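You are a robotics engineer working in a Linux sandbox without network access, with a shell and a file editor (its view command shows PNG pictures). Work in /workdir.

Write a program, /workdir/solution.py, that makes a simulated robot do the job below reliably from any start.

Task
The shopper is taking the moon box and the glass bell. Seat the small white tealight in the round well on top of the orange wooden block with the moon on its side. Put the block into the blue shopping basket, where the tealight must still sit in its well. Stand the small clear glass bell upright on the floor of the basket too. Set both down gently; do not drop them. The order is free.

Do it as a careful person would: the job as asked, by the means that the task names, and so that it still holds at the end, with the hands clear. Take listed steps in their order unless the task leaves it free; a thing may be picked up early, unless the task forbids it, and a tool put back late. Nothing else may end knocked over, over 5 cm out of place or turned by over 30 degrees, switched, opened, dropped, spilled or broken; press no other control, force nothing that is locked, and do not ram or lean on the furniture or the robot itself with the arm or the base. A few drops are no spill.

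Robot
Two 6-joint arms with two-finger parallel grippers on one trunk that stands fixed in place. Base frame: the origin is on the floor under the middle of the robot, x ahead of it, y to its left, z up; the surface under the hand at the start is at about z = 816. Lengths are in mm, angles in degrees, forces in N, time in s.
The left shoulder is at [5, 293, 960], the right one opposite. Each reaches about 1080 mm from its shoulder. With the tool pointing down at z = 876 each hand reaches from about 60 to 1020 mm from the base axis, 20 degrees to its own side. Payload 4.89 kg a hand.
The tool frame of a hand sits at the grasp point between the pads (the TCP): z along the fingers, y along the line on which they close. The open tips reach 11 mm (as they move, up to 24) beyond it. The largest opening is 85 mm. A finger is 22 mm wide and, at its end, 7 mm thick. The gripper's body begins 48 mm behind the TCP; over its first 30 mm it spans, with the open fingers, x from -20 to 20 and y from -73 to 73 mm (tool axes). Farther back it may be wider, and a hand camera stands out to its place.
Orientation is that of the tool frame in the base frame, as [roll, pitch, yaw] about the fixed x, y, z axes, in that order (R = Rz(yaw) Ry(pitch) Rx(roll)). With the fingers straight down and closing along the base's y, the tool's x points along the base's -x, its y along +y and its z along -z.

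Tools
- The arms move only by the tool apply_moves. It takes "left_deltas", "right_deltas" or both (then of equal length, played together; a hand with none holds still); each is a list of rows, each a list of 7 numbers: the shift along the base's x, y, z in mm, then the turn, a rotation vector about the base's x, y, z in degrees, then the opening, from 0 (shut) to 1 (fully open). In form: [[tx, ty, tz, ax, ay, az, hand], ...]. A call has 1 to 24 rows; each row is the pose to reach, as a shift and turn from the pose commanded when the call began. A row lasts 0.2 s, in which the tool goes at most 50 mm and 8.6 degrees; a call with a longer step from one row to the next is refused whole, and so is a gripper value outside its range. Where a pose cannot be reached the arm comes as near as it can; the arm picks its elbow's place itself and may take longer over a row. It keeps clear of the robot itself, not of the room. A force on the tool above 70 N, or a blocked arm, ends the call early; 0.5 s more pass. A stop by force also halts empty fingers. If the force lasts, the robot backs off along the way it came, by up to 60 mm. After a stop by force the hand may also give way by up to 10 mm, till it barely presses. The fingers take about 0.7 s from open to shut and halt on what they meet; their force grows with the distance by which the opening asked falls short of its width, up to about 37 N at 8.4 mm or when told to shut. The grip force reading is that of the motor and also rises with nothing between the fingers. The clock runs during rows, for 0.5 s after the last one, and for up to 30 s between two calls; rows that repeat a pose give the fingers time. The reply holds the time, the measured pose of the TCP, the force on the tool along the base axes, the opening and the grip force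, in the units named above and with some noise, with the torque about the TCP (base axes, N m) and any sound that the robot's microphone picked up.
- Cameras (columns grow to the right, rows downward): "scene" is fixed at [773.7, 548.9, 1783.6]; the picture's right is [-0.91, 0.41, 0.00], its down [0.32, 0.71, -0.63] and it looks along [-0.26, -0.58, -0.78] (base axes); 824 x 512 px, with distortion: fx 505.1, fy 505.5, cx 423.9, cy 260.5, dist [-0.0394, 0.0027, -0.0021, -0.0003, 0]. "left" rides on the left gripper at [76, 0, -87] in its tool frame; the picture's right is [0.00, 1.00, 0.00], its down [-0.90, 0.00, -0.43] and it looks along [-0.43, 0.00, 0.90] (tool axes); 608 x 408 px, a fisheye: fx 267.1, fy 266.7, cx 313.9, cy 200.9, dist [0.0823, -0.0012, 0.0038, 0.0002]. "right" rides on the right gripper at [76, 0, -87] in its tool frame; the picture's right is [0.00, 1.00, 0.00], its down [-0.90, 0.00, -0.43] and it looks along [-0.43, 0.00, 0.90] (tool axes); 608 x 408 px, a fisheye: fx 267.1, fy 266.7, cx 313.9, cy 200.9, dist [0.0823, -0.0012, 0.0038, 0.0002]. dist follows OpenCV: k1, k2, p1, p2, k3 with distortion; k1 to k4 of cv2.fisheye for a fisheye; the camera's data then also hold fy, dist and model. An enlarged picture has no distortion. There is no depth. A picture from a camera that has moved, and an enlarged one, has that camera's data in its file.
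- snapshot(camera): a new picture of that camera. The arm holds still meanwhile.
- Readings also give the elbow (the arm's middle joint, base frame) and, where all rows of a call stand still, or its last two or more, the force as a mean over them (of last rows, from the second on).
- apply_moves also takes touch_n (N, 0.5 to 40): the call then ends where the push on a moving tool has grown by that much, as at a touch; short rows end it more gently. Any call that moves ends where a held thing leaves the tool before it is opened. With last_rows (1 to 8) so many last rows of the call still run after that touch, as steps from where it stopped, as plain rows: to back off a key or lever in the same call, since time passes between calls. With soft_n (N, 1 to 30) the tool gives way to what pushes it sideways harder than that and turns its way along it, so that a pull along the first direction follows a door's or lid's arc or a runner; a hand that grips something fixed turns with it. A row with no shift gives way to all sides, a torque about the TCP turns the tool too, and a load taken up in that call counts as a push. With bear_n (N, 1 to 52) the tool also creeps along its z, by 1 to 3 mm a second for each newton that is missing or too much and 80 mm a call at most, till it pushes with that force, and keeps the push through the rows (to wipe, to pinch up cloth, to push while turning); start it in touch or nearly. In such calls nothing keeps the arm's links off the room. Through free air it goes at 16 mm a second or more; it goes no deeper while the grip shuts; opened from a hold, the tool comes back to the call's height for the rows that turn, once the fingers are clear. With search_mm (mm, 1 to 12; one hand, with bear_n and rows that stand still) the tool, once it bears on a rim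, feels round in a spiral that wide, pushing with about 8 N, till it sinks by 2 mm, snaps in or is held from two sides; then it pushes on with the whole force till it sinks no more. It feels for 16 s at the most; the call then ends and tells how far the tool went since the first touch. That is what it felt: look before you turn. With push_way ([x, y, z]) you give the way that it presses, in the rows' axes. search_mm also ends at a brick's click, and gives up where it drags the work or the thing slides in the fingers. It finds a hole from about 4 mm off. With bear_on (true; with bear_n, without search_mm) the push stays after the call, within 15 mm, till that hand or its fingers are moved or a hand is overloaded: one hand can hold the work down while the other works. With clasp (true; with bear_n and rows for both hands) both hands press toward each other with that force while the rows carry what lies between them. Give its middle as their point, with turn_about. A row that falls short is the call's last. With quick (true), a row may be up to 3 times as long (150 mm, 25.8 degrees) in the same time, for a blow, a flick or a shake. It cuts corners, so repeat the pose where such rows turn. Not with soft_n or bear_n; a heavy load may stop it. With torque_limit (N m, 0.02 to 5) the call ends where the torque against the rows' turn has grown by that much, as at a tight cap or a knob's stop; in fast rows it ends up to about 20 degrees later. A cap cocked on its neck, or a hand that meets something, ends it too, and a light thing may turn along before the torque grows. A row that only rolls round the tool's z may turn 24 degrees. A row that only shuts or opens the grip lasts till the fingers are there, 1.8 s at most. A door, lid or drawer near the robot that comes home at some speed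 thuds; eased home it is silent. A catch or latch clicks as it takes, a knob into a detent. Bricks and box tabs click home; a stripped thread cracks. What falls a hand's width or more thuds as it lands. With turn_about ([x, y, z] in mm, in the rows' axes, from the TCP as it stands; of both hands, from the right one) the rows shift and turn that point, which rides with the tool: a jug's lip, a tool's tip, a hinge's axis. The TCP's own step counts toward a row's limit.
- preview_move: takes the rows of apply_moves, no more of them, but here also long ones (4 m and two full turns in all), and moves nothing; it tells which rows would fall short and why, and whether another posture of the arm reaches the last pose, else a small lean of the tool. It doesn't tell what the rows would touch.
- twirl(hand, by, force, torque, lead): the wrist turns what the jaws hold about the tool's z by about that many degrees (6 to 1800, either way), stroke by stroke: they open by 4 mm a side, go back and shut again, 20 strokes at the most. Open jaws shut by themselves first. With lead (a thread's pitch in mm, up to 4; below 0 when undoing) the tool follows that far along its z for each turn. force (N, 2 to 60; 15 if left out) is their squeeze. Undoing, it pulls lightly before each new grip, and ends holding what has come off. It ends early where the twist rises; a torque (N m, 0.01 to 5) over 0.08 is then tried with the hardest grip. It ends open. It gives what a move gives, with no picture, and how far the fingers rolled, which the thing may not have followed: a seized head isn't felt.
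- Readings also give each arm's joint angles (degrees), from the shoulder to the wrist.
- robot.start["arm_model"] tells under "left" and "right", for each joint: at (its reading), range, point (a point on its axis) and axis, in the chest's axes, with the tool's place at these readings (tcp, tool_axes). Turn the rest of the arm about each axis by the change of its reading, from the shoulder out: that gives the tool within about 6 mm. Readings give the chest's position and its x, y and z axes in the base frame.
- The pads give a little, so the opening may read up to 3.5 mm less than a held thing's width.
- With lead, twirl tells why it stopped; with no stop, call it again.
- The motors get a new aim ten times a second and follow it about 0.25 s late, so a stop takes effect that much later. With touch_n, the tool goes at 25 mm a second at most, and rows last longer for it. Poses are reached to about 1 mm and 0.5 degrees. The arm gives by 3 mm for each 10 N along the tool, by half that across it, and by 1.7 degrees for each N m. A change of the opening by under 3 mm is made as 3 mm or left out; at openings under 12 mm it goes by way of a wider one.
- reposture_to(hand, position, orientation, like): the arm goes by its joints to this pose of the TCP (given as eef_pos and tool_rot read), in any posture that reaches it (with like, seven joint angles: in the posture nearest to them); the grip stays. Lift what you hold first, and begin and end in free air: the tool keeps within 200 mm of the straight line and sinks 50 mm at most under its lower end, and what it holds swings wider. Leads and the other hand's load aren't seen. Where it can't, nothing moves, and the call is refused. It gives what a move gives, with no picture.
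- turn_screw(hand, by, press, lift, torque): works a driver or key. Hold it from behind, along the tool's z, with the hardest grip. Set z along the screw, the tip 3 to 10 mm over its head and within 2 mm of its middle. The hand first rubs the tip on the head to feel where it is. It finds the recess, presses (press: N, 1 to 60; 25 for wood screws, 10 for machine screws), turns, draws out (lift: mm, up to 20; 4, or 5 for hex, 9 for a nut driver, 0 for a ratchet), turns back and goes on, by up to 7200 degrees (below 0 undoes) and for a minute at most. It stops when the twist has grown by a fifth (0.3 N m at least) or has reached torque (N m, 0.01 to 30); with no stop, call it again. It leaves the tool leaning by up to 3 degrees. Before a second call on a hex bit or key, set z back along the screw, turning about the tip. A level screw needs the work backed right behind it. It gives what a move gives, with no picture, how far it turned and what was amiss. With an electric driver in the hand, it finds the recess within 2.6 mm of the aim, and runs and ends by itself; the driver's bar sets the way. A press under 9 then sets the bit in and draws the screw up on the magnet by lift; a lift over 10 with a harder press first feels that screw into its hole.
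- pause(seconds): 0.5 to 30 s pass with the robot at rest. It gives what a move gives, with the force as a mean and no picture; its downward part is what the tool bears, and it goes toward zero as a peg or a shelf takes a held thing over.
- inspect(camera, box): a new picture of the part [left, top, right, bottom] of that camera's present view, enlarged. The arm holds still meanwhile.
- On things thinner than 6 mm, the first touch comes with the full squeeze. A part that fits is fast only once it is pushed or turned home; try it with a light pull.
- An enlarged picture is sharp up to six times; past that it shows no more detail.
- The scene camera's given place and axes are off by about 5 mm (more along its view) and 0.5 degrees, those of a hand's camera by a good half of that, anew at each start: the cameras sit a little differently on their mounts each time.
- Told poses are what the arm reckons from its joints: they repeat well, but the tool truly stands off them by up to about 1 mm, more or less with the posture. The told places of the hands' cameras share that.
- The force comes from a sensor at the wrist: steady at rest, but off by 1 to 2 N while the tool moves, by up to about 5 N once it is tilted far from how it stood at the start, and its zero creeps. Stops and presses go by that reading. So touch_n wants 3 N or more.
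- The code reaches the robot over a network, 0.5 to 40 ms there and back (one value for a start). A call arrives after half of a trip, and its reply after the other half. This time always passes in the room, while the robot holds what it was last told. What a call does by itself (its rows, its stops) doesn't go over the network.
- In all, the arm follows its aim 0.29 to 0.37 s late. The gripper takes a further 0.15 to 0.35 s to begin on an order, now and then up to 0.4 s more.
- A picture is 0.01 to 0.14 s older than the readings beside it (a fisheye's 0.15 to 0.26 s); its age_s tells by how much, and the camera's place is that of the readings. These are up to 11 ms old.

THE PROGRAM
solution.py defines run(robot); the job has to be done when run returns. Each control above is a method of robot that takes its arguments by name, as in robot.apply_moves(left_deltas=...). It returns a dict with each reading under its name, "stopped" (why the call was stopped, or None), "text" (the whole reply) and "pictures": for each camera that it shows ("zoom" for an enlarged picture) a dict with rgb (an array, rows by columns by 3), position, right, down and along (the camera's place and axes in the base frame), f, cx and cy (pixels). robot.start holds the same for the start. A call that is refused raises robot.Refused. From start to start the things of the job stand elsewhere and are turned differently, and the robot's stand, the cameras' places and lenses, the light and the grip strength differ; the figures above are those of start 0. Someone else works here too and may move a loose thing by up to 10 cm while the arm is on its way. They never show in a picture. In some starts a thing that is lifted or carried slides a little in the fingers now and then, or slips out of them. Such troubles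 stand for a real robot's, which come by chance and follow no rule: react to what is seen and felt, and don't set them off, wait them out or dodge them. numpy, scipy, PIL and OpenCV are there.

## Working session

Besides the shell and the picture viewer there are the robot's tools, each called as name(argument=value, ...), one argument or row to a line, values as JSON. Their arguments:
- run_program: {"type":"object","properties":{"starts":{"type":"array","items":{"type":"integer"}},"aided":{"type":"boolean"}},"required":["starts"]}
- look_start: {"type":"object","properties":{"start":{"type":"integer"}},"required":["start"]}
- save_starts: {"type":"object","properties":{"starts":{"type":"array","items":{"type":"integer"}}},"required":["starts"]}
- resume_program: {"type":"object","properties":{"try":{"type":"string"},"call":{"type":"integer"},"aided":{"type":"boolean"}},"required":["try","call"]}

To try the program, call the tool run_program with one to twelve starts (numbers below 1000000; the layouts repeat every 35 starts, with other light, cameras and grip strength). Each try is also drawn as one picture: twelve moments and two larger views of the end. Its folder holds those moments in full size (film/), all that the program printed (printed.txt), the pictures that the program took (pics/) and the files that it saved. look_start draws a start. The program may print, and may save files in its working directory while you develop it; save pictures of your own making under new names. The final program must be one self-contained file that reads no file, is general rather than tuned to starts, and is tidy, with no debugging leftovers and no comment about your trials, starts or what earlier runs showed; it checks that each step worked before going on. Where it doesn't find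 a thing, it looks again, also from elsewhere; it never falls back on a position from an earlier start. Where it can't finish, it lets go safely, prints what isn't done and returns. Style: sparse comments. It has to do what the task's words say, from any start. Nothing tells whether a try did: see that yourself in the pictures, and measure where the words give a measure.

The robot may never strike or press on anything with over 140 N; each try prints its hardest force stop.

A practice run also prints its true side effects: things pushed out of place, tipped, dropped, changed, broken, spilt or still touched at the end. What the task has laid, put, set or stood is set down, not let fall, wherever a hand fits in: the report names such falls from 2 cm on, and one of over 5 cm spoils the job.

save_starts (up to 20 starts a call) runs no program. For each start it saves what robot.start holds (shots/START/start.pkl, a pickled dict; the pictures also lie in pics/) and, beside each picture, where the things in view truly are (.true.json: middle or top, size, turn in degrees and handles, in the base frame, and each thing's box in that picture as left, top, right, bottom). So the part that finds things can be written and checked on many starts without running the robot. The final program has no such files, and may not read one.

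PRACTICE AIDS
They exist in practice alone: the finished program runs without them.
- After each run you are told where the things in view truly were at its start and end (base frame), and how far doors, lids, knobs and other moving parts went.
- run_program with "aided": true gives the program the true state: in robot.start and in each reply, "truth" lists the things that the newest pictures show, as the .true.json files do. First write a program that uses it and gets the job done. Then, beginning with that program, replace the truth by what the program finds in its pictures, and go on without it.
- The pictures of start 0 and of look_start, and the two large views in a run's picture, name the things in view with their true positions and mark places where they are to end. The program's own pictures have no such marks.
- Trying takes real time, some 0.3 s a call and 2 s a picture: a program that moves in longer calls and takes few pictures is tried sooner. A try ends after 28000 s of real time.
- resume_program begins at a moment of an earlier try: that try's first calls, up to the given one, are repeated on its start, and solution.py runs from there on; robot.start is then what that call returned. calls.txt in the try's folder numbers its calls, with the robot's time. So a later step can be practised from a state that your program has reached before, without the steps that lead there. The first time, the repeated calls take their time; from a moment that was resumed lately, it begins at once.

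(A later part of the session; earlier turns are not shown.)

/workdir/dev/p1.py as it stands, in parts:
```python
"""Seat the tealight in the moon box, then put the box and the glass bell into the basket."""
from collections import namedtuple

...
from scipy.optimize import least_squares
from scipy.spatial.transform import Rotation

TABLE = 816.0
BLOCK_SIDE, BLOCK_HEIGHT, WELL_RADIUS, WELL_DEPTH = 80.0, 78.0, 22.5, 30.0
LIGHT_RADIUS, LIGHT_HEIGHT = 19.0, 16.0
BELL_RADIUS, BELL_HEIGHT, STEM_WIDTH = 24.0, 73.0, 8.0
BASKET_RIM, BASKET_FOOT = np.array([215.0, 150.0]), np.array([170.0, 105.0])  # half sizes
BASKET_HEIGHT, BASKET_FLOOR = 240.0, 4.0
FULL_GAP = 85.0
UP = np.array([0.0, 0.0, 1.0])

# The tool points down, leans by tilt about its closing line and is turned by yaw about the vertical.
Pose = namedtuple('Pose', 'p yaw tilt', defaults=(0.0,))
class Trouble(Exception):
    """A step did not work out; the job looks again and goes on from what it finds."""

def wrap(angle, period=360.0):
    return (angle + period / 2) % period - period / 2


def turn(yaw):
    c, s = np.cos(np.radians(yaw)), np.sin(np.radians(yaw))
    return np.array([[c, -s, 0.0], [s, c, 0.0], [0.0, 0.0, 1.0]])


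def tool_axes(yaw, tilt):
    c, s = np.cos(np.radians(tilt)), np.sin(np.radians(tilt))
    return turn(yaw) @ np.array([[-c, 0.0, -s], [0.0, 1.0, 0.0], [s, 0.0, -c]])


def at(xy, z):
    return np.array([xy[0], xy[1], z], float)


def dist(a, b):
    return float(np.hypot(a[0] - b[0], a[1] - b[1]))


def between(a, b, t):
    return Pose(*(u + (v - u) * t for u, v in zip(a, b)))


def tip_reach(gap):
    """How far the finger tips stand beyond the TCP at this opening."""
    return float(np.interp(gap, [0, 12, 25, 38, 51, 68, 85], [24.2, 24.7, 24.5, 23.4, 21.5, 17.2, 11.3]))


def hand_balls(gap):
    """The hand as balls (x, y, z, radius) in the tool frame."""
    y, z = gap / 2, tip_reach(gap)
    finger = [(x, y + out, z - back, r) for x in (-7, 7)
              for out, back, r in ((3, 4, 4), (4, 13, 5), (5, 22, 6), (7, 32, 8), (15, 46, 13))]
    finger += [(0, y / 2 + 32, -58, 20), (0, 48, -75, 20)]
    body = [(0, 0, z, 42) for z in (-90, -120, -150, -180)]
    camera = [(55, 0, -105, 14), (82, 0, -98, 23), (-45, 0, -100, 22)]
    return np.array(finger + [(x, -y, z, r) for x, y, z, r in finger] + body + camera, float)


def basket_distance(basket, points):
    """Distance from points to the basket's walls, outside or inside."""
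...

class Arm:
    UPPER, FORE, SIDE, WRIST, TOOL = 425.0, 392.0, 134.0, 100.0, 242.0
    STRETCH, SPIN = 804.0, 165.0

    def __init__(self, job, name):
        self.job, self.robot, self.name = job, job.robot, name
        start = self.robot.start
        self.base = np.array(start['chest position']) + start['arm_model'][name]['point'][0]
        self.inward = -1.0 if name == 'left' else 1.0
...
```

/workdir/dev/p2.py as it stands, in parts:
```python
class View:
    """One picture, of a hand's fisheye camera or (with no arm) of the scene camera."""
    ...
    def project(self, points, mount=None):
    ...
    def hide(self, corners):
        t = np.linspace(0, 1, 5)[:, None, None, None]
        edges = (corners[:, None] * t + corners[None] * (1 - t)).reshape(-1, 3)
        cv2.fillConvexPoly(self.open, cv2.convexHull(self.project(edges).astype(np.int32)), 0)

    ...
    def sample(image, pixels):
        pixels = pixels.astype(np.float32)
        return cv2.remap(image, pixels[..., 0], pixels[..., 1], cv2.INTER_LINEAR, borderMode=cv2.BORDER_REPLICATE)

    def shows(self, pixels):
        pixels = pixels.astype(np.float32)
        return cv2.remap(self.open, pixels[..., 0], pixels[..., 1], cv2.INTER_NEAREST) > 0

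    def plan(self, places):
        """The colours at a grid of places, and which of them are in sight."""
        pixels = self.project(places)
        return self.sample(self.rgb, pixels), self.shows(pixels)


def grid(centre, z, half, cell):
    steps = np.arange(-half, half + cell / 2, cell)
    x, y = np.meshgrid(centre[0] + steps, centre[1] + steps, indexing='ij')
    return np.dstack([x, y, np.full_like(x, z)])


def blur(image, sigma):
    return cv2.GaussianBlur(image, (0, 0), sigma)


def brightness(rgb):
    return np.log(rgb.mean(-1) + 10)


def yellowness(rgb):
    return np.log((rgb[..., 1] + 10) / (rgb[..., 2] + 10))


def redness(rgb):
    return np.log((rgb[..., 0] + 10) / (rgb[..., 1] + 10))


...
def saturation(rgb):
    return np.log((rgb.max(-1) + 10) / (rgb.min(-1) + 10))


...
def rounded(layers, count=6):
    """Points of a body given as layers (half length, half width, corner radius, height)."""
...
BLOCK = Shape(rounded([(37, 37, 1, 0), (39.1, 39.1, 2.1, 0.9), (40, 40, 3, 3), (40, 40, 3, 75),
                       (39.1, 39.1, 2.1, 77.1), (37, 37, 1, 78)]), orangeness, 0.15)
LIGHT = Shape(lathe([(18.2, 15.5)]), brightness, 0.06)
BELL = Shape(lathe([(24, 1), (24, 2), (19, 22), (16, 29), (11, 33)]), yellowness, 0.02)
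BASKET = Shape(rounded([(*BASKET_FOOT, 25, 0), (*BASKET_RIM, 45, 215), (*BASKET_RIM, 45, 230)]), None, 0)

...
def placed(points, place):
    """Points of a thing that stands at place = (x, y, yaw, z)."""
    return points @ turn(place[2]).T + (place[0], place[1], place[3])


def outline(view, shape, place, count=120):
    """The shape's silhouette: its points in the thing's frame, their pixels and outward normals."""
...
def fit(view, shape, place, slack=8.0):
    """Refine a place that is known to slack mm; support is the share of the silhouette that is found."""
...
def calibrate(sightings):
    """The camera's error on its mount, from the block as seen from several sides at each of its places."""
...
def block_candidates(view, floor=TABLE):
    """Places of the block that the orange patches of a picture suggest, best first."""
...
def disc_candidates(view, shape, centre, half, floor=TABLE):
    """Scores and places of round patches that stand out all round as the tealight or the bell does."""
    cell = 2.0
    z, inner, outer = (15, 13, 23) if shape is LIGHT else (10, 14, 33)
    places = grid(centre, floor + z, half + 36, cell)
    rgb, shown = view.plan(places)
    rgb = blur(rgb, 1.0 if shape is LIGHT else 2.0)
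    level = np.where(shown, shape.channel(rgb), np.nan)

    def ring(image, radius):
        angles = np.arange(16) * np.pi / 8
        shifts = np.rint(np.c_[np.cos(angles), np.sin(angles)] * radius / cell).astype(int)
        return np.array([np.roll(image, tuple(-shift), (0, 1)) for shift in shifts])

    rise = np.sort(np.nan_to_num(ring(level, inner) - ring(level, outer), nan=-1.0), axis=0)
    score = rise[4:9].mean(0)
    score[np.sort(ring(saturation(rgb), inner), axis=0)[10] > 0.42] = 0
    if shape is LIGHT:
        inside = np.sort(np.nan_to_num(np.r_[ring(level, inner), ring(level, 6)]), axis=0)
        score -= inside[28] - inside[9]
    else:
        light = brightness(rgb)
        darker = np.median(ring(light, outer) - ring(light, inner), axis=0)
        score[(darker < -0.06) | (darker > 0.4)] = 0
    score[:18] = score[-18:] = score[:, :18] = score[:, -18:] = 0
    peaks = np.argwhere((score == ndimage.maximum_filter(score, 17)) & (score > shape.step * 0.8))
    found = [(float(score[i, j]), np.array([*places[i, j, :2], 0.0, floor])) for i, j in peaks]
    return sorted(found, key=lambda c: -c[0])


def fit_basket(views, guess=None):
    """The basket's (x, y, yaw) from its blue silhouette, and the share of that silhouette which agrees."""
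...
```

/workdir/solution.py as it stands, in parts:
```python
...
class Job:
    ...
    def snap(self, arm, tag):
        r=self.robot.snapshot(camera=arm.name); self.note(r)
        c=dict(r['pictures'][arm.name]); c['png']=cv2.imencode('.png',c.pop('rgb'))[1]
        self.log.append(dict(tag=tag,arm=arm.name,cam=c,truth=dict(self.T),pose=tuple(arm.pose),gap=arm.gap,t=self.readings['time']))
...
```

View /workdir/dev/a.jpg

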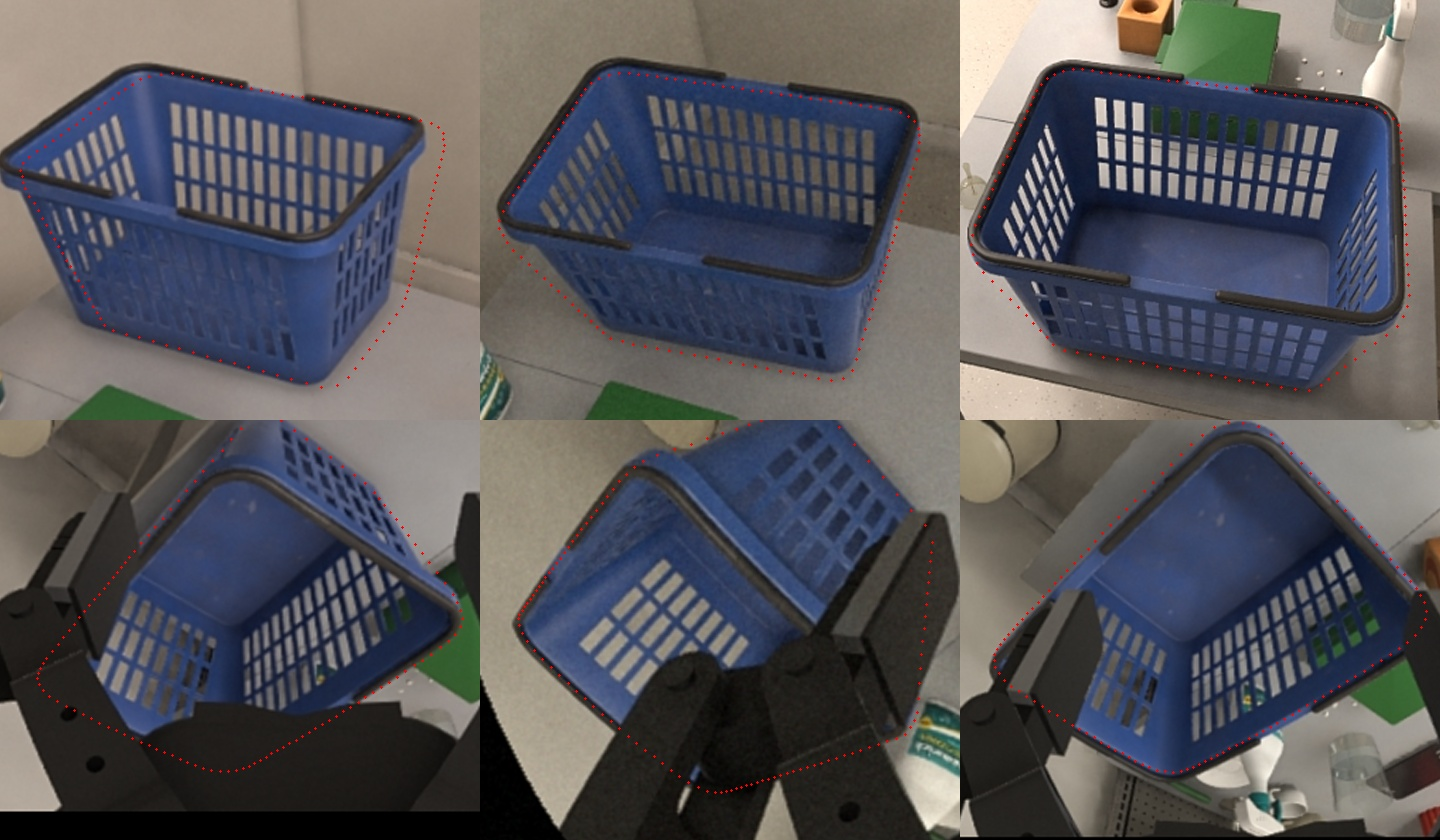

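```bash
cd /workdir/dev; python3 - <<'E'
s=open('p1.py').read()
s=s[:s.index('class Arm:')]
s=s.replace("from scipy.spatial.transform import Rotation","from scipy.spatial import cKDTree\nfrom scipy.spatial.transform import Rotation")
s=s.replace("FULL_GAP = 85.0\n","FULL_GAP = 85.0\nCLUTTER_TOP = TABLE + 112  # what is carried stays above this\n")
s+='''def in_basket(basket, xy):
    return bool(np.all(np.abs((np.array(xy[:2]) - basket[:2]) @ turn(basket[2])[:2, :2]) < BASKET_FOOT))


# What a hand holds: the thing, the TCP's height over its foot, the grip's tilt and gap, and where it stood.
Load = namedtuple('Load', 'thing hang tilt gap origin')


class Arm:
    UPPER, FORE, SIDE, WRIST, TOOL = 425.0, 392.0, 134.0, 100.0, 242.0
    STRETCH, SPIN = 804.0, 165.0

    def __init__(self, job, name):
        self.job, self.robot, self.name = job, job.robot, name
        start = self.robot.start
        self.base = np.array(start['chest position']) + start['arm_model'][name]['point'][0]
        self.inward = -1.0 if name == 'left' else 1.0
        self.rest = Pose(self.base + (270, -30 * self.inward, 320), 0.0)
        self.opening = 1.0
        self.load = None
        self.mount = np.zeros(6)  # the camera's shift and turn from its told place
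        self.calibrated = False
        self.views = []

    def reading(self, key):
        return self.job.readings[f'{self.name}_{key}']

    @property
    def gap(self):
        return self.reading('finger_gap')

    @property
    def rotation(self):
        return Rotation.from_euler('xyz', self.reading('tool_rot'), degrees=True)

    @property
    def pose(self):
        axes, p = self.rotation.as_matrix(), np.array(self.reading('eef_pos'))
        heading = self.heading(p - self.TOOL * axes[:, 2])
        yaw = heading + wrap(np.degrees(np.arctan2(-axes[0, 1], axes[1, 1])) - heading)
        return Pose(p, yaw, float(np.degrees(np.arctan2(axes[2, 0], -axes[2, 2]))))

    def heading(self, p):
        """Direction of the arm's plane when its wrist is over p."""
        lateral = np.arcsin(self.SIDE / max(dist(p, self.base), self.SIDE))
        return float(np.degrees(np.arctan2(p[1] - self.base[1], p[0] - self.base[0]) - self.inward * lateral))

    def links(self, pose):
        """The arm as balls (x, y, z, radius), or None where the pose is out of reach."""
        along = tool_axes(pose.yaw, pose.tilt)[:, 2]
        head = pose.p - self.TOOL * along
        heading = self.heading(head)
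        ahead, left, _ = turn(heading).T
        link = (along @ ahead) * UP - along[2] * ahead
        link /= np.linalg.norm(link)
        wrist = head - self.WRIST * link
        r, z = (wrist - self.base) @ ahead, wrist[2] - self.base[2]
        span = np.hypot(r, z)
        if span > self.STRETCH or r < 60 or abs(pose.yaw - heading) > self.SPIN:
            return None
        rise = np.arctan2(z, r) + np.arccos((self.UPPER ** 2 + span ** 2 - self.FORE ** 2) / (2 * self.UPPER * span))
        elbow = self.base + self.UPPER * (np.cos(rise) * ahead + np.sin(rise) * UP)
        inside = self.inward * left
        bars = np.array([(self.base + 138 * inside, elbow + 138 * inside), (elbow, wrist - 127 * inside),
                         (wrist - 150 * inside, wrist), (head, wrist - 25 * link)])
        t = np.linspace(0, 1, 12)[:, None]
        centres = bars[:, :1] * (1 - t) + bars[:, 1:] * t
        return np.c_[centres.reshape(-1, 3), np.repeat([62, 48, 45, 43], len(t))]

    def hand(self, pose, gap):
        balls = hand_balls(round(gap))
        balls = np.c_[balls[:, :3] @ tool_axes(pose.yaw, pose.tilt).T + pose.p, balls[:, 3]]
        if self.load:
            radius = self.load.thing.radius
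            balls = np.vstack([balls, (*(pose.p - UP * (self.load.hang - radius * 0.55)), radius * 1.1)])
        return balls

    def room(self, pose, gap=None):
        """Clearance of arm, hand and load from the basket; far below zero where the pose is out of reach."""
        links = self.links(pose)
        if links is None:
            return -1000.0
        if self.job.basket is None:
            return 1000.0
        balls = np.vstack([links, self.hand(pose, self.gap if gap is None else gap)])
        return float((basket_distance(self.job.basket, balls[:, :3]) - balls[:, 3]).min())

    def pulled_in(self, pose):
        """The pose, shifted toward the shoulder as far as the arm's reach needs it."""
        inward = at(self.base - pose.p, 0) / dist(self.base, pose.p)
        shifted = (pose._replace(p=pose.p + inward * d) for d in range(0, 400, 3))
        return next((s for s in shifted if self.links(s) is not None), pose)

    def route(self, goal):
        """Stations that lead up, across and down to the goal, clear of the clutter and the basket."""
        start = self.pose
        low = CLUTTER_TOP + (self.load.hang if self.load else tip_reach(self.gap))
        margin = min(12.0, self.room(goal) - 3, max(self.room(start) - 3, -15))
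        for z in np.arange(max(low, min(start.p[2], goal.p[2])), 1400, 20):
            def column(pose):
                heights = np.arange(pose.p[2] + 60, z, 60)
                return [self.pulled_in(pose._replace(p=at(pose.p, h))) for h in (*heights, z) if h > pose.p[2] + 1]

            stations = column(start) + column(goal)[::-1] + [goal]
            legs = zip([start] + stations, stations)
            samples = [between(a, b, t) for a, b in legs for t in np.linspace(0, 1, rows_needed(a, b, 25) + 1)[1:]]
            if all(self.room(pose) > margin or np.linalg.norm(pose.p - start.p) < 10 for pose in samples):
                return stations
        raise Trouble(f'the {self.name} hand has no free way to {np.round(goal.p)}')

    def play(self, stations, step, **options):
        """Run through the stations; returns why the arm was stopped, if it was."""
        poses, last = [], self.pose
        for pose in stations:
            count = rows_needed(last, pose, step)
            poses += [between(last, pose, (i + 1) / count) for i in range(count)]
            last = pose
        for first in range(0, len(poses), 22):
            here, back = self.pose.p, self.rotation.inv()
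            rows = []
            for pose in poses[first:first + 22]:
                spin = (Rotation.from_matrix(tool_axes(pose.yaw, pose.tilt)) * back).as_rotvec(degrees=True)
                rows.append([*(pose.p - here).tolist(), *spin.tolist(), self.opening])
            stopped = self.job.note(self.robot.apply_moves(**{f'{self.name}_deltas': rows}, **options))
            self.check_load()
            if stopped:
                return stopped
        return None

    def check_load(self):
        if self.load and self.gap < self.load.gap - 4:
            thing, self.load = self.load.thing, None
            self.job.lost(thing, self.pose.p)
            raise Trouble(f'the {thing.name} slipped out of the {self.name} hand')

    def move(self, *stations, step=40.0):
        stopped = self.play(stations, step)
        if stopped:
            raise Trouble(f'the {self.name} hand was stopped: {stopped}')

    def travel(self, goal):
        self.move(*self.route(goal), step=30.0 if self.load else 42.0)

    def settle(self, pose):
        for _ in range(3):
            if np.linalg.norm(self.pose.p - pose.p) < 0.5:
                break
            self.move(pose, step=15.0)

    def feel(self, pose, step):
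        """Go to the pose, ending at a touch; tells whether there was one."""
        return self.play([pose], step, touch_n=3.5) is not None

    def set_gap(self, gap):
        self.opening = float(np.clip(gap / FULL_GAP, 0, 1))
        self.job.note(self.robot.apply_moves(**{f'{self.name}_deltas': [[0.0] * 6 + [self.opening]] * 2}))

    def look(self):
        view = View(self.robot.snapshot(camera=self.name)['pictures'][self.name], self)
        if self.load:
            thing, foot = self.load.thing, self.pose.p[2] - self.load.hang
            size = (thing.width / 2 + 4,) * 2 + (thing.corner,)
            view.hide(placed(rounded([(*size, -3), (*size, thing.height + 2)], 3), (*self.pose.p[:2], self.pose.yaw, foot)))
        self.views = self.views[-5:] + [view]
        return view

    def look_at(self, target, height, spin=None):
        """A picture of a point from about that height over it, with the wrist turned by about spin."""
        heading = self.heading(target)
        spin = np.clip(self.pose.yaw - self.heading(self.pose.p), -150, 150) if spin is None else spin
        tilt = self.load.tilt if self.load else 0.0
        shifts = range(-200, 201, 20)
        options = sorted(itertools.product(shifts, shifts, (0, 50, 110, 170, 240), (0, -45, 45, -100, 100)),
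                         key=lambda o: np.hypot(o[0], o[1]) + o[2] + 2 * abs(o[3]))
        for dx, dy, dz, more in options:
            pose = Pose(target + (dx, dy, height + dz), heading + spin + more, tilt)
            x, y, z = (target - pose.p) @ tool_axes(pose.yaw, pose.tilt) - (76, 0, -87)
            if -0.1 < -x / z < 0.6 and abs(y) < 0.5 * z and self.room(pose) > 18:
                self.travel(pose)
                return self.look()
        raise Trouble(f'the {self.name} hand cannot look at {np.round(target)}')
'''
s=s.replace("def tip_reach(gap):",'''def rows_needed(a, b, step):
    spin = np.hypot(b.yaw - a.yaw, b.tilt - a.tilt)
    return max(1, int(np.ceil(max(np.linalg.norm(b.p - a.p) / step, spin / 7.5))))


def raised(pose, by):
    return pose._replace(p=pose.p + UP * by)


def tip_reach(gap):''')
s=s.replace("def hand_balls(gap):","@functools.cache\ndef hand_balls(gap):")
s=s.replace("from collections import namedtuple","import functools\nimport itertools\nfrom collections import namedtuple")
open('p1_old.py','w').write(open('p1.py').read()); open('p1.py','w').write(s)

s=open('p2.py').read()
s=s.replace("(*BASKET_RIM, 45, 215), (*BASKET_RIM, 45, 230)]), None, 0)","(*BASKET_RIM, 45, 215), (*BASKET_RIM, 45, 230),\n                        (*(BASKET_RIM - 5), 42, 238)]), None, 0)")
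s+='''

def light_in_well(view, block):
    """Whether the well shows pale wax rather than wood; None where it is out of sight."""
    places = grid(block, block[3] + BLOCK_HEIGHT - WELL_DEPTH + LIGHT_HEIGHT, 9, 1.5)
    rgb, shown = view.plan(places)
    if shown.mean() < 0.8:
        return None
    return bool(np.mean(saturation(rgb[shown]) < 0.42) > 0.75)


def counter_colour(rgb, shown):
    """The counter is the least warm of the large grey areas; the room's floor is a little warmer."""
    grey = rgb[shown & (saturation(rgb) < 0.3) & (rgb.mean(-1) > 70)]
    if len(grey) < 50:
        return np.full(3, 150.0)
    warmth = redness(grey) + yellowness(grey)
    low, high = np.percentile(warmth, (10, 40))
    return np.median(grey[(warmth >= low) & (warmth <= high)], axis=0)


def clutter(views, centre, spared=None):
    """Points around centre that look coloured or dark in every view; spared is a block to leave out."""
    places = np.vstack([grid(centre, z, 130, 5.0) for z in TABLE + np.arange(8, 100, 10)])
    seen, free = np.zeros(places.shape[:2], int), np.zeros(places.shape[:2], bool)
    for view in views:
        counter = counter_colour(*view.plan(grid(centre, TABLE, 130, 5.0)))
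        rgb = blur(view.rgb, 1.0)
        odd = np.hypot(redness(rgb) - redness(counter), yellowness(rgb) - yellowness(counter)) > 0.25
        odd |= brightness(rgb) < brightness(counter) - 0.7
        odd = cv2.morphologyEx(odd.astype(np.uint8), cv2.MORPH_CLOSE, np.ones((7, 7))).astype(np.float32)
        if spared is not None:
            silhouette = outline(view, BLOCK, spared)[1].astype(np.int32)
            cv2.fillPoly(odd, [silhouette], -1)
            cv2.polylines(odd, [silhouette], True, -1, 9)
        pixels = view.project(places)
        value, shown = view.sample(odd, np.rint(pixels)), view.shows(pixels)
        seen += shown & (value > 0)
        free |= shown & (value == 0)
    # A point counts only if there is something under it, within a few centimetres.
    solid = ((seen > 0) & ~free).reshape(10, -1, places.shape[1])
    for level in range(1, len(solid)):
        solid[level] &= ndimage.binary_dilation(solid[level - 1], iterations=4)
    return places[solid.reshape(places.shape[:2])]


def bare_counter(view, places):
    """Which of the places show the bare counter top."""
    rgb, shown = view.plan(places)
    counter = counter_colour(rgb, shown)
    rgb = cv2.medianBlur(rgb, 3)
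    warmth = redness(rgb) + yellowness(rgb) - redness(counter) - yellowness(counter)
    light = brightness(rgb) - brightness(counter)
    bare = (np.abs(blur(warmth, 1.0)) < 0.055) & (np.abs(redness(rgb) - redness(counter)) < 0.08)
    bare &= (light > -0.55) & (light < 0.3)
    return shown & ndimage.binary_closing(bare, np.ones((3, 3)))
'''
open('p2.py','w').write(s)
E
cat > p3.py <<'E'


class Thing:
    def __init__(self, name, shape, height, width, grip_height, grip_width, wide):
        self.name, self.shape, self.height, self.width = name, shape, height, width
        self.grip_height, self.grip_width, self.wide = grip_height, grip_width, wide
        self.corner = 3.0 if shape is BLOCK else width / 2
        self.radius = self.corner + (width / 2 - self.corner) * np.sqrt(2)
        self.place = None  # (x, y, yaw, z of its foot) where it was last seen
        self.done = False

    @property
    def top(self):
        return at(self.place, self.place[3] + self.height)


class Job:
    def __init__(self, robot):
        self.robot, self.readings = robot, dict(robot.start)
        self.basket = self.basket_from_afar = None
        self.left, self.right = Arm(self, 'left'), Arm(self, 'right')
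        self.light = Thing('tealight', LIGHT, LIGHT_HEIGHT, 2 * LIGHT_RADIUS, 3.0, 2 * LIGHT_RADIUS, 54.0)
        self.block = Thing('moon box', BLOCK, BLOCK_HEIGHT, BLOCK_SIDE, 60.0, BLOCK_SIDE, FULL_GAP)
        self.bell = Thing('glass bell', BELL, BELL_HEIGHT, 2 * BELL_RADIUS, 65.0, STEM_WIDTH, 50.0)
        self.things = (self.light, self.block, self.bell)

    def note(self, reply):
        self.readings.update(reply)
        return reply.get('stopped')

    def floor_at(self, xy):
        return TABLE + (BASKET_FLOOR if self.basket is not None and in_basket(self.basket, xy) else 0.0)

    def lost(self, thing, near):
        thing.place, thing.done = np.array([near[0], near[1], 0.0, self.floor_at(near)]), False

    def use(self, arm):
        """Get the other arm out of this one's way."""
        other = self.right if arm is self.left else self.left
        if np.linalg.norm(other.pose.p - other.rest.p) > 30:
            other.travel(other.rest)
        return arm

    # Looking

    def scene_view(self):
        return View(self.robot.snapshot(camera='scene')['pictures']['scene'])

    def find_basket(self, views=()):
        views = list(views)
        arm = self.use(self.right)
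        for xy in ((560, -300), (700, -330), (480, -120), (600, -520)):
            rough, _ = fit_basket(views)
            arm.travel(arm.pulled_in(Pose(at(xy if rough is None else rough[:2] - (30, 0), 1330), 0.0)))
            views.append(arm.look())
            basket, agreement = fit_basket(views)
            if agreement > 0.55:
                self.basket = basket
                arm.travel(arm.rest)
                self.basket_from_afar, _ = fit_basket([self.scene_view()], basket)
                return
        raise Trouble('the basket is not in sight')

    def follow_basket(self, arm):
        """Check from the hand and from afar that the basket stands where it stood; tells whether it does."""
        view, old = arm.look(), self.basket
        near, agreement = fit_basket([view], old)
        if near is not None and agreement > 0.6 and dist(near, old) < 15 and abs(near[2] - old[2]) < 5:
            if self.basket_from_afar is None:
                return True
            afar, agreement = fit_basket([self.scene_view()], self.basket_from_afar)
            if agreement < 0.5 or dist(afar, self.basket_from_afar) < 20:
                return True
        views = []
        for spin in (-45, 45):
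            arm.travel(arm.pulled_in(Pose(at(old, 1300), arm.heading(old) + spin, arm.load.tilt if arm.load else 0.0)))
            views.append(arm.look())
        basket, agreement = fit_basket(views)
        if agreement < 0.55:
            raise Trouble('the basket is not in sight')
        self.basket, self.basket_from_afar = basket, None
        return dist(basket, old) < 12 and abs(wrap(basket[2] - old[2], 180)) < 5

    def candidates(self, view, thing, centre, half):
        """Fits of the thing within half of centre, best first."""
        if thing is self.block:
            fits = block_candidates(view, self.floor_at(centre))
        else:
            rough = disc_candidates(view, thing.shape, centre, half)[:25]
            fits = [fit(view, thing.shape, (*place[:3], self.floor_at(place))) for _, place in rough]
        fits = [f for f in fits if f.support > 0.4 and np.abs(f.place[:2] - centre[:2]).max() < half + 20]
        return sorted(fits, key=lambda f: -f.support)

    def overview(self, arm):
        """Pictures of the counter from one high stand after the other."""
        stands = {'left': [(700, 220, 1200, 0), (520, 30, 1200, 0), (760, 420, 1150, -90), (720, 100, 1150, 70),
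                           (480, 300, 1200, -120), (640, -60, 1220, -140)],
                  'right': [(500, -60, 1230, 0), (420, -260, 1250, -60), (600, 80, 1180, 120), (720, -100, 1200, -60)]}
        for x, y, z, yaw in stands[arm.name]:
            self.use(arm).travel(arm.pulled_in(Pose(np.array([x, y, z], float), yaw)))
            yield arm.look()

    def survey(self):
        pictures = self.robot.start['pictures']
        views = [View(pictures[arm.name], arm) for arm in (self.left, self.right) if arm.name in pictures]
        self.find_basket(views)
        for view in itertools.islice(self.overview(self.left), 2):
            views.append(view)
        for thing in self.things:
            fits = [f for view in views for f in self.candidates(view, thing, view.position + (120, 0, 0), 460)[:1]]
            best = max(fits, key=lambda f: f.support, default=None)
            if best and best.support > 0.65:
                thing.place = best.place

    def watcher(self, place):
        return self.right if in_basket(self.basket, place) or place[1] < -150 else self.left

    def sight(self, arm, thing, guess, spin=None, height=None):
        """Look at a guessed place from close by; the thing's fit if it is anywhere near."""
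        top = at(guess, guess[3] + thing.height)
        view = self.use(arm).look_at(top, height or CLUTTER_TOP + 35 - TABLE - thing.height, spin)
        fits = [fit(view, thing.shape, guess)]
        if fits[0].support < 0.8:
            fits += self.candidates(view, thing, guess, 170)
        best = max(fits, key=lambda f: f.support)
        return best if best.support > 0.62 else None

    def search(self, thing):
        """Guesses at the thing's place: where it was last seen, around there, then all over the counter."""
        if thing.place is not None:
            last = thing.place
            yield last
            arm = self.watcher(last)
            for spin in (-90, 90, 0):
                view = self.use(arm).look_at(at(last, last[3]), 300, spin)
                yield from (f.place for f in self.candidates(view, thing, last, 260)[:2] if f.support > 0.55)
        for arm in (self.left, self.right):
            for view in self.overview(arm):
                yield from (f.place for f in self.candidates(view, thing, view.position + (120, 0, 0), 460)[:2])

    def locate(self, thing, arm=None):
        """Find the thing and see it at the same place from two sides."""
        for guess in self.search(thing):
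            watcher = arm if arm and dist(guess, arm.base) < 960 else self.watcher(guess)
            spin = np.clip(watcher.pose.yaw - watcher.heading(watcher.pose.p), -110, 110)
            if thing is self.block and not watcher.calibrated:
                spins = np.array([110, 0, -110]) * np.sign(spin or 1)
            else:
                spins = (spin, spin - 100 * np.sign(spin or 1))
            agreeing = []
            for spin in itertools.islice(itertools.cycle(spins), 7):
                try:
                    seen = self.sight(watcher, thing, guess, spin)
                except OutOfReach:
                    seen = None
                if seen is None:
                    break
                if agreeing and dist(seen.place, guess) > (4 if watcher.calibrated else 18):
                    agreeing = []
                agreeing.append(seen)
                guess = seen.place
                if len(agreeing) == len(spins) and self.accept(watcher, thing, agreeing):
                    return
        raise Trouble(f'the {thing.name} is not in sight')

    def accept(self, arm, thing, fits):
        if thing is self.block and not arm.calibrated:
            arm.mount[:] = calibrate([fits])
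            fits[:] = [fit(f.edges.view, BLOCK, fits[-1].place) for f in fits]
            if max(dist(f.place, fits[0].place) for f in fits) > 1.5 or np.abs(arm.mount[:3]).max() > 14:
                arm.mount[:] = 0
                fits.clear()
                return False
            arm.calibrated = True
        thing.place = np.r_[np.mean([f.place[:2] for f in fits], axis=0), fits[-1].place[2:]]
        return True

    def still_there(self, arm, thing, support=0.45):
        """One more picture from where the hand is; refines the thing's place unless it has been moved."""
        view = arm.look()
        seen = fit(view, thing.shape, thing.place, 5)
        if seen.support > support * seen.edges.share + 0.12 and dist(seen.place, thing.place) < 5:
            return seen
        return None

    # Planning

    def obstacles(self, arm, thing):
        """Points on whatever stands around the thing."""
        views = [v for v in arm.views if dist(v.position, thing.place) < 260 and v.position[2] > TABLE + 200][-3:]
        if in_basket(self.basket, thing.place):
            views = []
        points = [clutter(views, thing.place, thing.place if thing is self.block else None), [(0, 0, 0)]]
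        points[0] = points[0][np.linalg.norm(points[0][:, :2] - thing.place[:2], axis=1) > thing.width / 2 + 5]
        for other in self.things:
            if other is not thing and other.place is not None and dist(other.place, thing.place) > 25:
                size = (other.width / 2,) * 2 + (other.corner,)
                body = rounded([(*size, z) for z in np.linspace(0, other.height, 8)])
                points.append(placed(np.vstack([body, (body + np.roll(body, 1, 0)) / 2]), other.place))
        return cKDTree(np.vstack(points))

    def best_pose(self, arm, point, ahead, yaws, tilts, gap, obstacles):
        """The pose with its tool axis through point, ahead mm beyond the TCP, that keeps best clear."""
        best = (-np.inf, None)
        for tilt in tilts:
            if best[0] > 45 - 1.2 * abs(tilt):
                break
            for yaw in yaws:
                pose = Pose(point - ahead * tool_axes(yaw, tilt)[:, 2], yaw, tilt)
                room = min(arm.room(raised(pose, dz), gap) for dz in (0, 55))
                if room < 6:
                    continue
                balls = np.vstack([arm.hand(raised(pose, dz), gap)[:len(hand_balls(0))] for dz in (0, 25, 50)])
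                clear = (obstacles.query(balls[:, :3])[0] - balls[:, 3]).min()
                score = min(room, 25) + min(clear, 20) + 2 * min(clear - 4, 0) - 1.2 * abs(tilt)
                score -= 0.01 * abs(yaw - arm.heading(point)) + 0.01 * abs(yaw - arm.pose.yaw)
                best = max(best, (score, pose), key=lambda option: option[0])
        return best[1]

    def plan_grip(self, arm, thing, max_tilt):
        heading = arm.heading(thing.place)
        if thing is self.block:
            yaws = heading + wrap(thing.place[2] + np.arange(4) * 90 - heading)
        else:
            yaws = heading + np.arange(-150, 151, 15)
        tilts = [t for t in (0, -4, 4, -8, 8, -14, 14, -20, 20, -28, 28, -36, 36) if abs(t) <= max_tilt]
        ahead = tip_reach(thing.grip_width) - 2 if thing is self.light else 0.0
        point = at(thing.place, thing.place[3] + thing.grip_height)
        return self.best_pose(arm, point, ahead, yaws, tilts, thing.wide, self.obstacles(arm, thing))

    def free_spot(self, arm, thing, takers):
        """A bare piece of the counter from which the given arms can take the thing upright."""
        places = grid((600, 60), TABLE, 330, 6.0)
        bare = np.zeros(places.shape[:2], bool)
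        for stand in ((610, 90, 1200), (480, -20, 1200), (680, 230, 1180)):
            arm.travel(arm.pulled_in(Pose(np.array(stand, float), arm.heading(stand))))
            bare |= bare_counter(arm.look(), places)
            free = bare.copy()
            for other in self.things:
                if other.place is not None:
                    free &= np.linalg.norm(places[..., :2] - other.place[:2], axis=-1) > other.radius + 5
            space = 6.0 * ndimage.distance_transform_edt(np.pad(free, 1))[1:-1, 1:-1] - thing.radius
            rim = basket_distance(self.basket, (places + UP * 220).reshape(-1, 3)).reshape(space.shape)
            far = np.max([np.linalg.norm(places[..., :2] - a.base[:2], axis=-1) for a in (arm, *takers)], axis=0)
            score = np.minimum(space, 55) + 0.3 * np.minimum(rim, 150) - 0.3 * np.maximum(far - 760, 0)
            score -= 0.02 * np.linalg.norm(places[..., :2] - thing.place[:2], axis=-1)
            score[(space < 20) | (rim < 85) | (far > 850)] = -np.inf
            best = np.unravel_index(score.argmax(), score.shape)
            if np.isfinite(score[best]) and not in_basket(self.basket, places[best]):
                return places[best]
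        raise Trouble(f'there is no free spot for the {thing.name}')

    # Handling

    def take(self, arm, thing, max_tilt, by_the_rim=False):
        """Grip the located thing and lift it a little."""
        grip = self.plan_grip(arm, thing, max_tilt)
        if grip is None:
            raise OutOfReach(f'the {arm.name} hand cannot get at the {thing.name}')
        arm.set_gap(thing.wide)
        over = thing.height - thing.grip_height + (0 if thing is self.light else tip_reach(thing.wide))
        arm.travel(raised(grip, over + 28) if arm.room(raised(grip, over + 28)) > 0 else raised(grip, 55))
        seen = self.still_there(arm, thing)
        if seen is None:
            raise Trouble(f'the {thing.name} is no longer where it was')
        if thing is self.block:
            grip = Pose(grip.p + at(seen.place - thing.place, 0), grip.yaw + seen.place[2] - thing.place[2], grip.tilt)
            thing.place = seen.place
        arm.settle(raised(grip, over + 8))
        if thing is self.light:
            # The counter itself tells how high to grip.
            touched = arm.feel(raised(grip, -14), 3.0)
            sunk = grip.p[2] - arm.pose.p[2]
            if not touched or sunk < -6:
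                raise Trouble('the fingers did not come down beside the tealight')
            lift = tip_reach(thing.grip_width) - tip_reach(arm.gap) + (LIGHT_HEIGHT - 4.8 if by_the_rim else 2.0)
            foot = thing.place[3] + arm.pose.p[2] - (thing.place[3] + self.tips_below(arm.pose, arm.gap))
            grip = raised(grip, lift - sunk)
            arm.settle(grip)
        else:
            foot = thing.place[3]
            if arm.feel(grip, 5.0) and arm.pose.p[2] > grip.p[2] + 3:
                raise Trouble(f'the fingers met something on the way down to the {thing.name}')
            if self.still_there(arm, thing) is None:
                raise Trouble(f'the {thing.name} is no longer where it was')
        arm.set_gap(0)
        if not thing.grip_width - 3.5 < arm.gap < thing.grip_width + 3:
            arm.set_gap(thing.wide)
            raise Trouble(f'the fingers did not close on the {thing.name}')
        arm.load = Load(thing, arm.pose.p[2] - foot, grip.tilt, arm.gap, grip)
        arm.move(raised(grip, 20), step=8.0)
        return grip

    @staticmethod
    def tips_below(pose, gap):
        tilt = np.radians(abs(pose.tilt))
        return tip_reach(gap) * np.cos(tilt) + 11 * np.sin(tilt)

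    def carried_to(self, arm, point, yaw):
        """The pose in which the load's foot stands on point."""
        load = arm.load
        offset = (load.thing.place[:2] - load.origin.p[:2]) @ turn(load.origin.yaw - yaw)[:2, :2]
        return Pose(at(point[:2] - offset, point[2] + load.hang), yaw, load.tilt)

    def set_down(self, arm, pose):
        """From over the pose, lower the load till it stands, let go and rise clear of it."""
        thing = arm.load.thing
        for _ in range(2):
            if arm.pose.p[2] > pose.p[2] + 20:
                arm.feel(raised(pose, 16), 5.0)
        if arm.pose.p[2] > pose.p[2] + 20:
            raise Trouble(f'something is in the way of the {thing.name}')
        for _ in range(2):
            touched = arm.feel(raised(pose, -8), 1.5)
            if arm.pose.p[2] < pose.p[2] + 4:
                break
        if not touched or arm.pose.p[2] > pose.p[2] + 14:
            raise Trouble(f'the {thing.name} did not come to stand')
        load, arm.load = arm.load, None
        spin = pose.yaw - load.origin.yaw
        xy = pose.p[:2] + (thing.place[:2] - load.origin.p[:2]) @ turn(-spin)[:2, :2]
        thing.place = np.array([*xy, thing.place[2] + spin, self.floor_at(xy)])
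        arm.set_gap(thing.wide)
        arm.move(arm.pulled_in(raised(pose, 50)), step=10.0)

    def put_on_counter(self, arm, spot):
        heading = arm.heading(spot)
        spin = arm.load.origin.yaw - arm.heading(arm.load.origin.p)
        poses = [self.carried_to(arm, spot, heading + s) for s in sorted(range(-150, 151, 15), key=lambda s: abs(s - spin))]
        pose = next((p for p in poses if min(arm.room(p), arm.room(raised(p, 100))) > 15), None)
        if pose is None:
            raise OutOfReach(f'the {arm.name} hand cannot put the {arm.load.thing.name} down there')
        arm.travel(raised(pose, 100))
        self.set_down(arm, pose)

    def bring_within_reach(self, thing, takers, max_tilt):
        """Locate the thing; if one of the takers could not grip it nearly upright, move it to a better spot."""
        self.locate(thing, takers[0])
        if all(self.within_reach(arm, thing, max_tilt) for arm in takers):
            return
        arms = sorted((self.left, self.right), key=lambda a: dist(thing.place, a.base) - 60 * a.calibrated)
        arm = next((a for a in arms if self.plan_grip(a, thing, 36)), None)
        if arm is None:
            raise OutOfReach(f'no hand can get at the {thing.name}')
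        spot = self.free_spot(self.use(arm), thing, takers)
        self.locate(thing, arm)
        self.take(arm, thing, 36)
        self.put_on_counter(arm, spot)
        self.locate(thing, takers[0])

    def within_reach(self, arm, thing, max_tilt):
        return dist(thing.place, arm.base) < 960 and self.plan_grip(arm, thing, max_tilt) is not None

    def plan_seating(self, arm, tilt):
        point = at(self.block.place, self.block.place[3] + BLOCK_HEIGHT)
        yaws = arm.heading(point) + np.arange(-150, 151, 15)
        return self.best_pose(arm, point, tip_reach(38), yaws, [tilt], 46.0, self.obstacles(arm, self.block))

    def seat_light(self):
        light, block = self.light, self.block
        self.locate(block)
        arm = self.watcher(block.place)
        if self.light_seen_in_well(arm):
            light.done = True
            return
        if not in_basket(self.basket, block.place) and not all(
                self.within_reach(a, block, tilt) for a, tilt in ((arm, 0), (self.right, 4))):
            self.bring_within_reach(block, (self.left, self.right), 0)
            arm = self.left
        self.bring_within_reach(light, (arm,), 4)
        self.take(arm, light, 4, by_the_rim=True)
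        for attempt in range(6):
            if self.lower_into_well(arm):
                break
        else:
            raise Trouble('the tealight does not go into the well')
        arm.load = None
        arm.set_gap(46)
        light.place = block.place + (0, 0, 0, BLOCK_HEIGHT - WELL_DEPTH)
        arm.move(arm.pulled_in(raised(arm.pose, 30)), step=10.0)
        arm.set_gap(FULL_GAP)
        self.sight(arm, block, block.place)
        light.done = bool(light_in_well(arm.views[-1], block.place))
        if not light.done:
            light.place[3] = self.floor_at(light.place)

    def light_seen_in_well(self, arm):
        answers = (light_in_well(view, self.block.place) for view in arm.views[:-3:-1])
        return next((answer for answer in answers if answer is not None), False)

    def lower_into_well(self, arm):
        """Bring the held tealight into the well till the finger tips rest on the block."""
        block = self.block
        for spin in (None, -90, 90, 0):
            view = arm.look_at(block.top + at(turn(arm.pose.yaw)[:2, 0] * 0, 0), 120, spin)
            fits = [fit(view, BLOCK, block.place)]
            if fits[0].support < 0.6:
                fits += self.candidates(view, block, block.place, 250)
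            seen = max(fits, key=lambda f: f.support)
            if seen.support > 0.45:
                break
        else:
            raise Trouble('the moon box is not in sight')
        moved, block.place = dist(seen.place, block.place) > 4, seen.place
        if moved:
            return False
        seat = self.plan_seating(arm, arm.load.tilt)
        if seat is None:
            raise OutOfReach('the well is out of reach')
        top = block.place[3] + BLOCK_HEIGHT
        pose = self.carried_to(arm, at(block.place, top), seat.yaw)
        arm.travel(raised(pose, 36))
        seen = self.still_there(arm, block)
        if seen is None:
            return False
        block.place = seen.place
        pose = self.carried_to(arm, at(block.place, top), seat.yaw)
        arm.settle(raised(pose, 6))
        touched = arm.feel(raised(pose, -18), 1.5)
        if touched and pose.p[2] - arm.pose.p[2] > 4 and self.still_there(arm, block, 0.3):
            return True
        arm.move(raised(pose, 30), step=8.0)
        return False

    def plan_packing(self, arm, thing):
        """The pose in which the load stands on the basket's floor, well away from what is there already."""
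        along, across, _ = turn(self.basket[2]).T
        others = [t.place for t in (self.block, self.bell)
                  if t is not thing and t.place is not None and in_basket(self.basket, t.place)]
        best = (-np.inf, None)
        for u, v in itertools.product((-65, 65, -90, 90, -35, 35), (0, -25, 25)):
            point = at(self.basket, TABLE + BASKET_FLOOR) + u * along + v * across
            apart = min([dist(point, other) for other in others], default=130 + 0.02 * dist(point, thing.place))
            heading = arm.heading(point)
            for yaw in heading + wrap(self.basket[2] + np.arange(4) * 90 - heading):
                pose = self.carried_to(arm, point, yaw)
                room = min(arm.room(raised(pose, dz), thing.wide) for dz in (-8, 100, 190, 275))
                score = min(room, 22) + 0.5 * min(apart, 135) - 0.1 * abs(abs(u) - 65) - 0.1 * abs(v)
                score -= 0.02 * abs(yaw - arm.pose.yaw)
                if room > 4 and apart > 95:
                    best = max(best, (score, pose), key=lambda option: option[0])
        if best[1] is None:
            raise OutOfReach(f'there is no room in the basket for the {thing.name}')
        return best[1]

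    def pack(self, thing):
        arm = self.right
        self.bring_within_reach(thing, (arm,), 8)
        if thing is self.block and not self.light_seen_in_well(arm):
            self.light.done = False
            self.lost(self.light, thing.place)
            return
        self.take(arm, thing, 8)
        for _ in range(4):
            pose = self.plan_packing(arm, thing)
            arm.travel(raised(pose, BASKET_HEIGHT + 25))
            if self.follow_basket(arm):
                break
        else:
            raise Trouble('the basket does not stay in place')
        arm.travel(raised(pose, BASKET_HEIGHT + 10))
        self.set_down(arm, pose)
        arm.set_gap(FULL_GAP)
        thing.done = self.stands_in_basket(thing)

    def stands_in_basket(self, thing):
        for spin in (None, 0, 90, -90):
            seen = self.sight(self.right, thing, thing.place, spin)
            if seen and in_basket(self.basket, seen.place):
                thing.place = seen.place
                if thing is self.block:
                    self.light.done = self.light_seen_in_well(self.right)
                    self.light.place = seen.place + (0, 0, 0, (BLOCK_HEIGHT - WELL_DEPTH) * self.light.done)
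                return True
        return False

    def recover(self):
        """Set down what is held where it came from, and bring the hands up out of the way."""
        for arm in (self.left, self.right):
            if arm.load:
                origin = arm.load.origin
                arm.travel(arm.pulled_in(raised(origin, 55)))
                self.set_down(arm, origin)
            elif arm.opening == 0:
                arm.set_gap(50)
            if arm.pose.p[2] < CLUTTER_TOP + 25:
                arm.move(arm.pulled_in(arm.pose._replace(p=at(arm.pose.p, CLUTTER_TOP + 30))), step=15.0)
            if arm.opening < 1 and arm.room(arm.pose, FULL_GAP) > 5:
                arm.set_gap(FULL_GAP)

    def step(self):
        """Do the next part of the job; tells whether all of it is done and checked."""
        if self.basket is None:
            self.survey()
        elif not self.light.done:
            self.seat_light()
        elif not self.block.done:
            self.pack(self.block)
        elif not self.bell.done:
            self.pack(self.bell)
        else:
            self.block.done = self.stands_in_basket(self.block)
            return all(thing.done for thing in self.things)
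        return False

    def run(self):
        troubles = 0
        for _ in range(30):
            try:
                if troubles:
                    self.recover()
                if self.step():
                    break
            except (Trouble, self.robot.Refused) as trouble:
                print(f'Trying again: {trouble}.')
                troubles += 1
                if troubles > 12:
                    break
        for finish in (self.recover, lambda: self.use(self.left), lambda: self.use(self.right)):
            try:
                finish()
            except (Trouble, self.robot.Refused) as trouble:
                print(f'While leaving: {trouble}.')
        parts = ('the tealight is not in the well', 'the moon box is not in the basket', 'the bell is not in the basket')
        missing = [part for part, thing in zip(parts, self.things) if not thing.done]
        print('Not done: ' + '; '.join(missing) + '.' if missing else 'Done.')


def run(robot):
    Job(robot).run()
E
python3 - <<'E'
s=open('/workdir/dev/p1.py').read()
s=s.replace('''def wrap(''','''class OutOfReach(Trouble):
    """No pose was found for a step."""


def wrap(''',1).replace("raise Trouble(f'the {self.name} hand cannot look","raise OutOfReach(f'the {self.name} hand cannot look")
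open('/workdir/dev/p1.py','w').write(s)
E
cat > shim.py <<'E'


# ---- development only
import pickle, builtins, time as _time
_f = open('out.txt', 'w'); _log = []; _J = [None]; _T = {}
def _say(*a): builtins.print('%6.1f' % (_J[0].readings['time'] if _J[0] else 0), *a, file=_f, flush=True)
def print(*a): _say('PRINT', *a); builtins.print(*a)
def _fmt(x):
    if isinstance(x, (Thing, Arm)): return x.name
    if isinstance(x, Fit): return 'Fit%s %.2f/%.2f' % (np.round(x.place, 1).tolist(), x.support, x.edges.share)
    if isinstance(x, Pose): return 'Pose%s %.0f %.0f' % (np.round(x.p, 1).tolist(), x.yaw, x.tilt)
    if isinstance(x, np.ndarray): return str(np.round(x, 1).tolist())
    if isinstance(x, (list, tuple)): return '[' + ' '.join(_fmt(y) for y in x[:3]) + ']'
    if isinstance(x, View): return 'view%d' % getattr(x, 'n', -1)
    if isinstance(x, float): return '%.2f' % x
    return str(x)[:60]
def _trace(cls, name, extra=None):
    f = getattr(cls, name) if cls else globals()[name]
    def g(*a, **k):
        r = f(*a, **k)
        _say(name, *[_fmt(x) for x in a if not isinstance(x, Job)], '->', _fmt(r), extra(*a) if extra else '')
        return r
    setattr(cls, name, g) if cls else globals().__setitem__(name, g)
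for _n in ('sight', 'still_there', 'plan_grip', 'free_spot', 'take', 'set_down', 'plan_packing', 'follow_basket', 'lower_into_well', 'stands_in_basket', 'candidates', 'plan_seating'):
    _trace(Job, _n)
_trace(Job, 'accept', lambda j, a, t, f: _fmt(a.mount) + _fmt(t.place))
_trace(Arm, 'feel', lambda a, *r: _fmt(a.pose)); _trace(Arm, 'set_gap', lambda a, g: a.gap)
for _n in ('fit_basket', 'light_in_well'): _trace(None, _n)
_look = Arm.look
def _look2(a):
    v = _look(a); v.n = len(_log); c = dict(a.robot._lastpic); c['png'] = cv2.imencode('.png', c.pop('rgb'))[1]
    _log.append(dict(tag='', arm=a.name, cam=c, truth=dict(_T), pose=tuple(a.pose), gap=a.gap, t=a.job.readings['time'], mount=a.mount.copy(), load=a.load and a.load.thing.name))
    _say('look', a.name, v.n, _fmt(a.pose)); return v
Arm.look = _look2
class _Spy:
    def __init__(s, r): s._r = r
    def __getattr__(s, n):
        f = getattr(s._r, n)
        if n in ('start', 'Refused'): return f
        def g(**k):
            r = f(**k)
            if n == 'snapshot': s._lastpic = r['pictures'][k['camera']]
            if r.get('stopped') and 'as much as was asked' not in r['stopped']: _say('STOP', r['stopped'])
            for key in r:
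                if 'sound' in key or 'hear' in key: _say('SOUND', key, r[key])
            for t in r.get('truth', []):
                o = _T.get(t['name']); _T[t['name']] = t
                if t['name'] in ('tealight', 'moon box', 'glass bell', 'shopping basket') and o and (o['centre'], o['tilt']) != (t['centre'], t['tilt']):
                    _say('  truth', t['name'], t['centre'], t['yaw'], 'tilt', t['tilt'], r.get('left_eef_pos'), r.get('right_eef_pos'))
            return r
        return g
def run(robot):
    j = _J[0] = Job(_Spy(robot))
    try: j.run()
    finally: pickle.dump(_log, open('log.pkl', 'wb')); _say('cpu', _time.process_time())
E
cat > mk.sh <<'E'
#!/bin/bash
cd /workdir/dev; if [ "$1" = final ]; then cat p1.py p2.py p3.py > ../solution.py; else cat p1.py p2.py p3.py shim.py > ../solution.py; fi
cd /tmp; python3 -c "import runpy; runpy.run_path('/workdir/solution.py')"
E
chmod +x mk.sh; ./mk.sh
```

```text
(no output)
```

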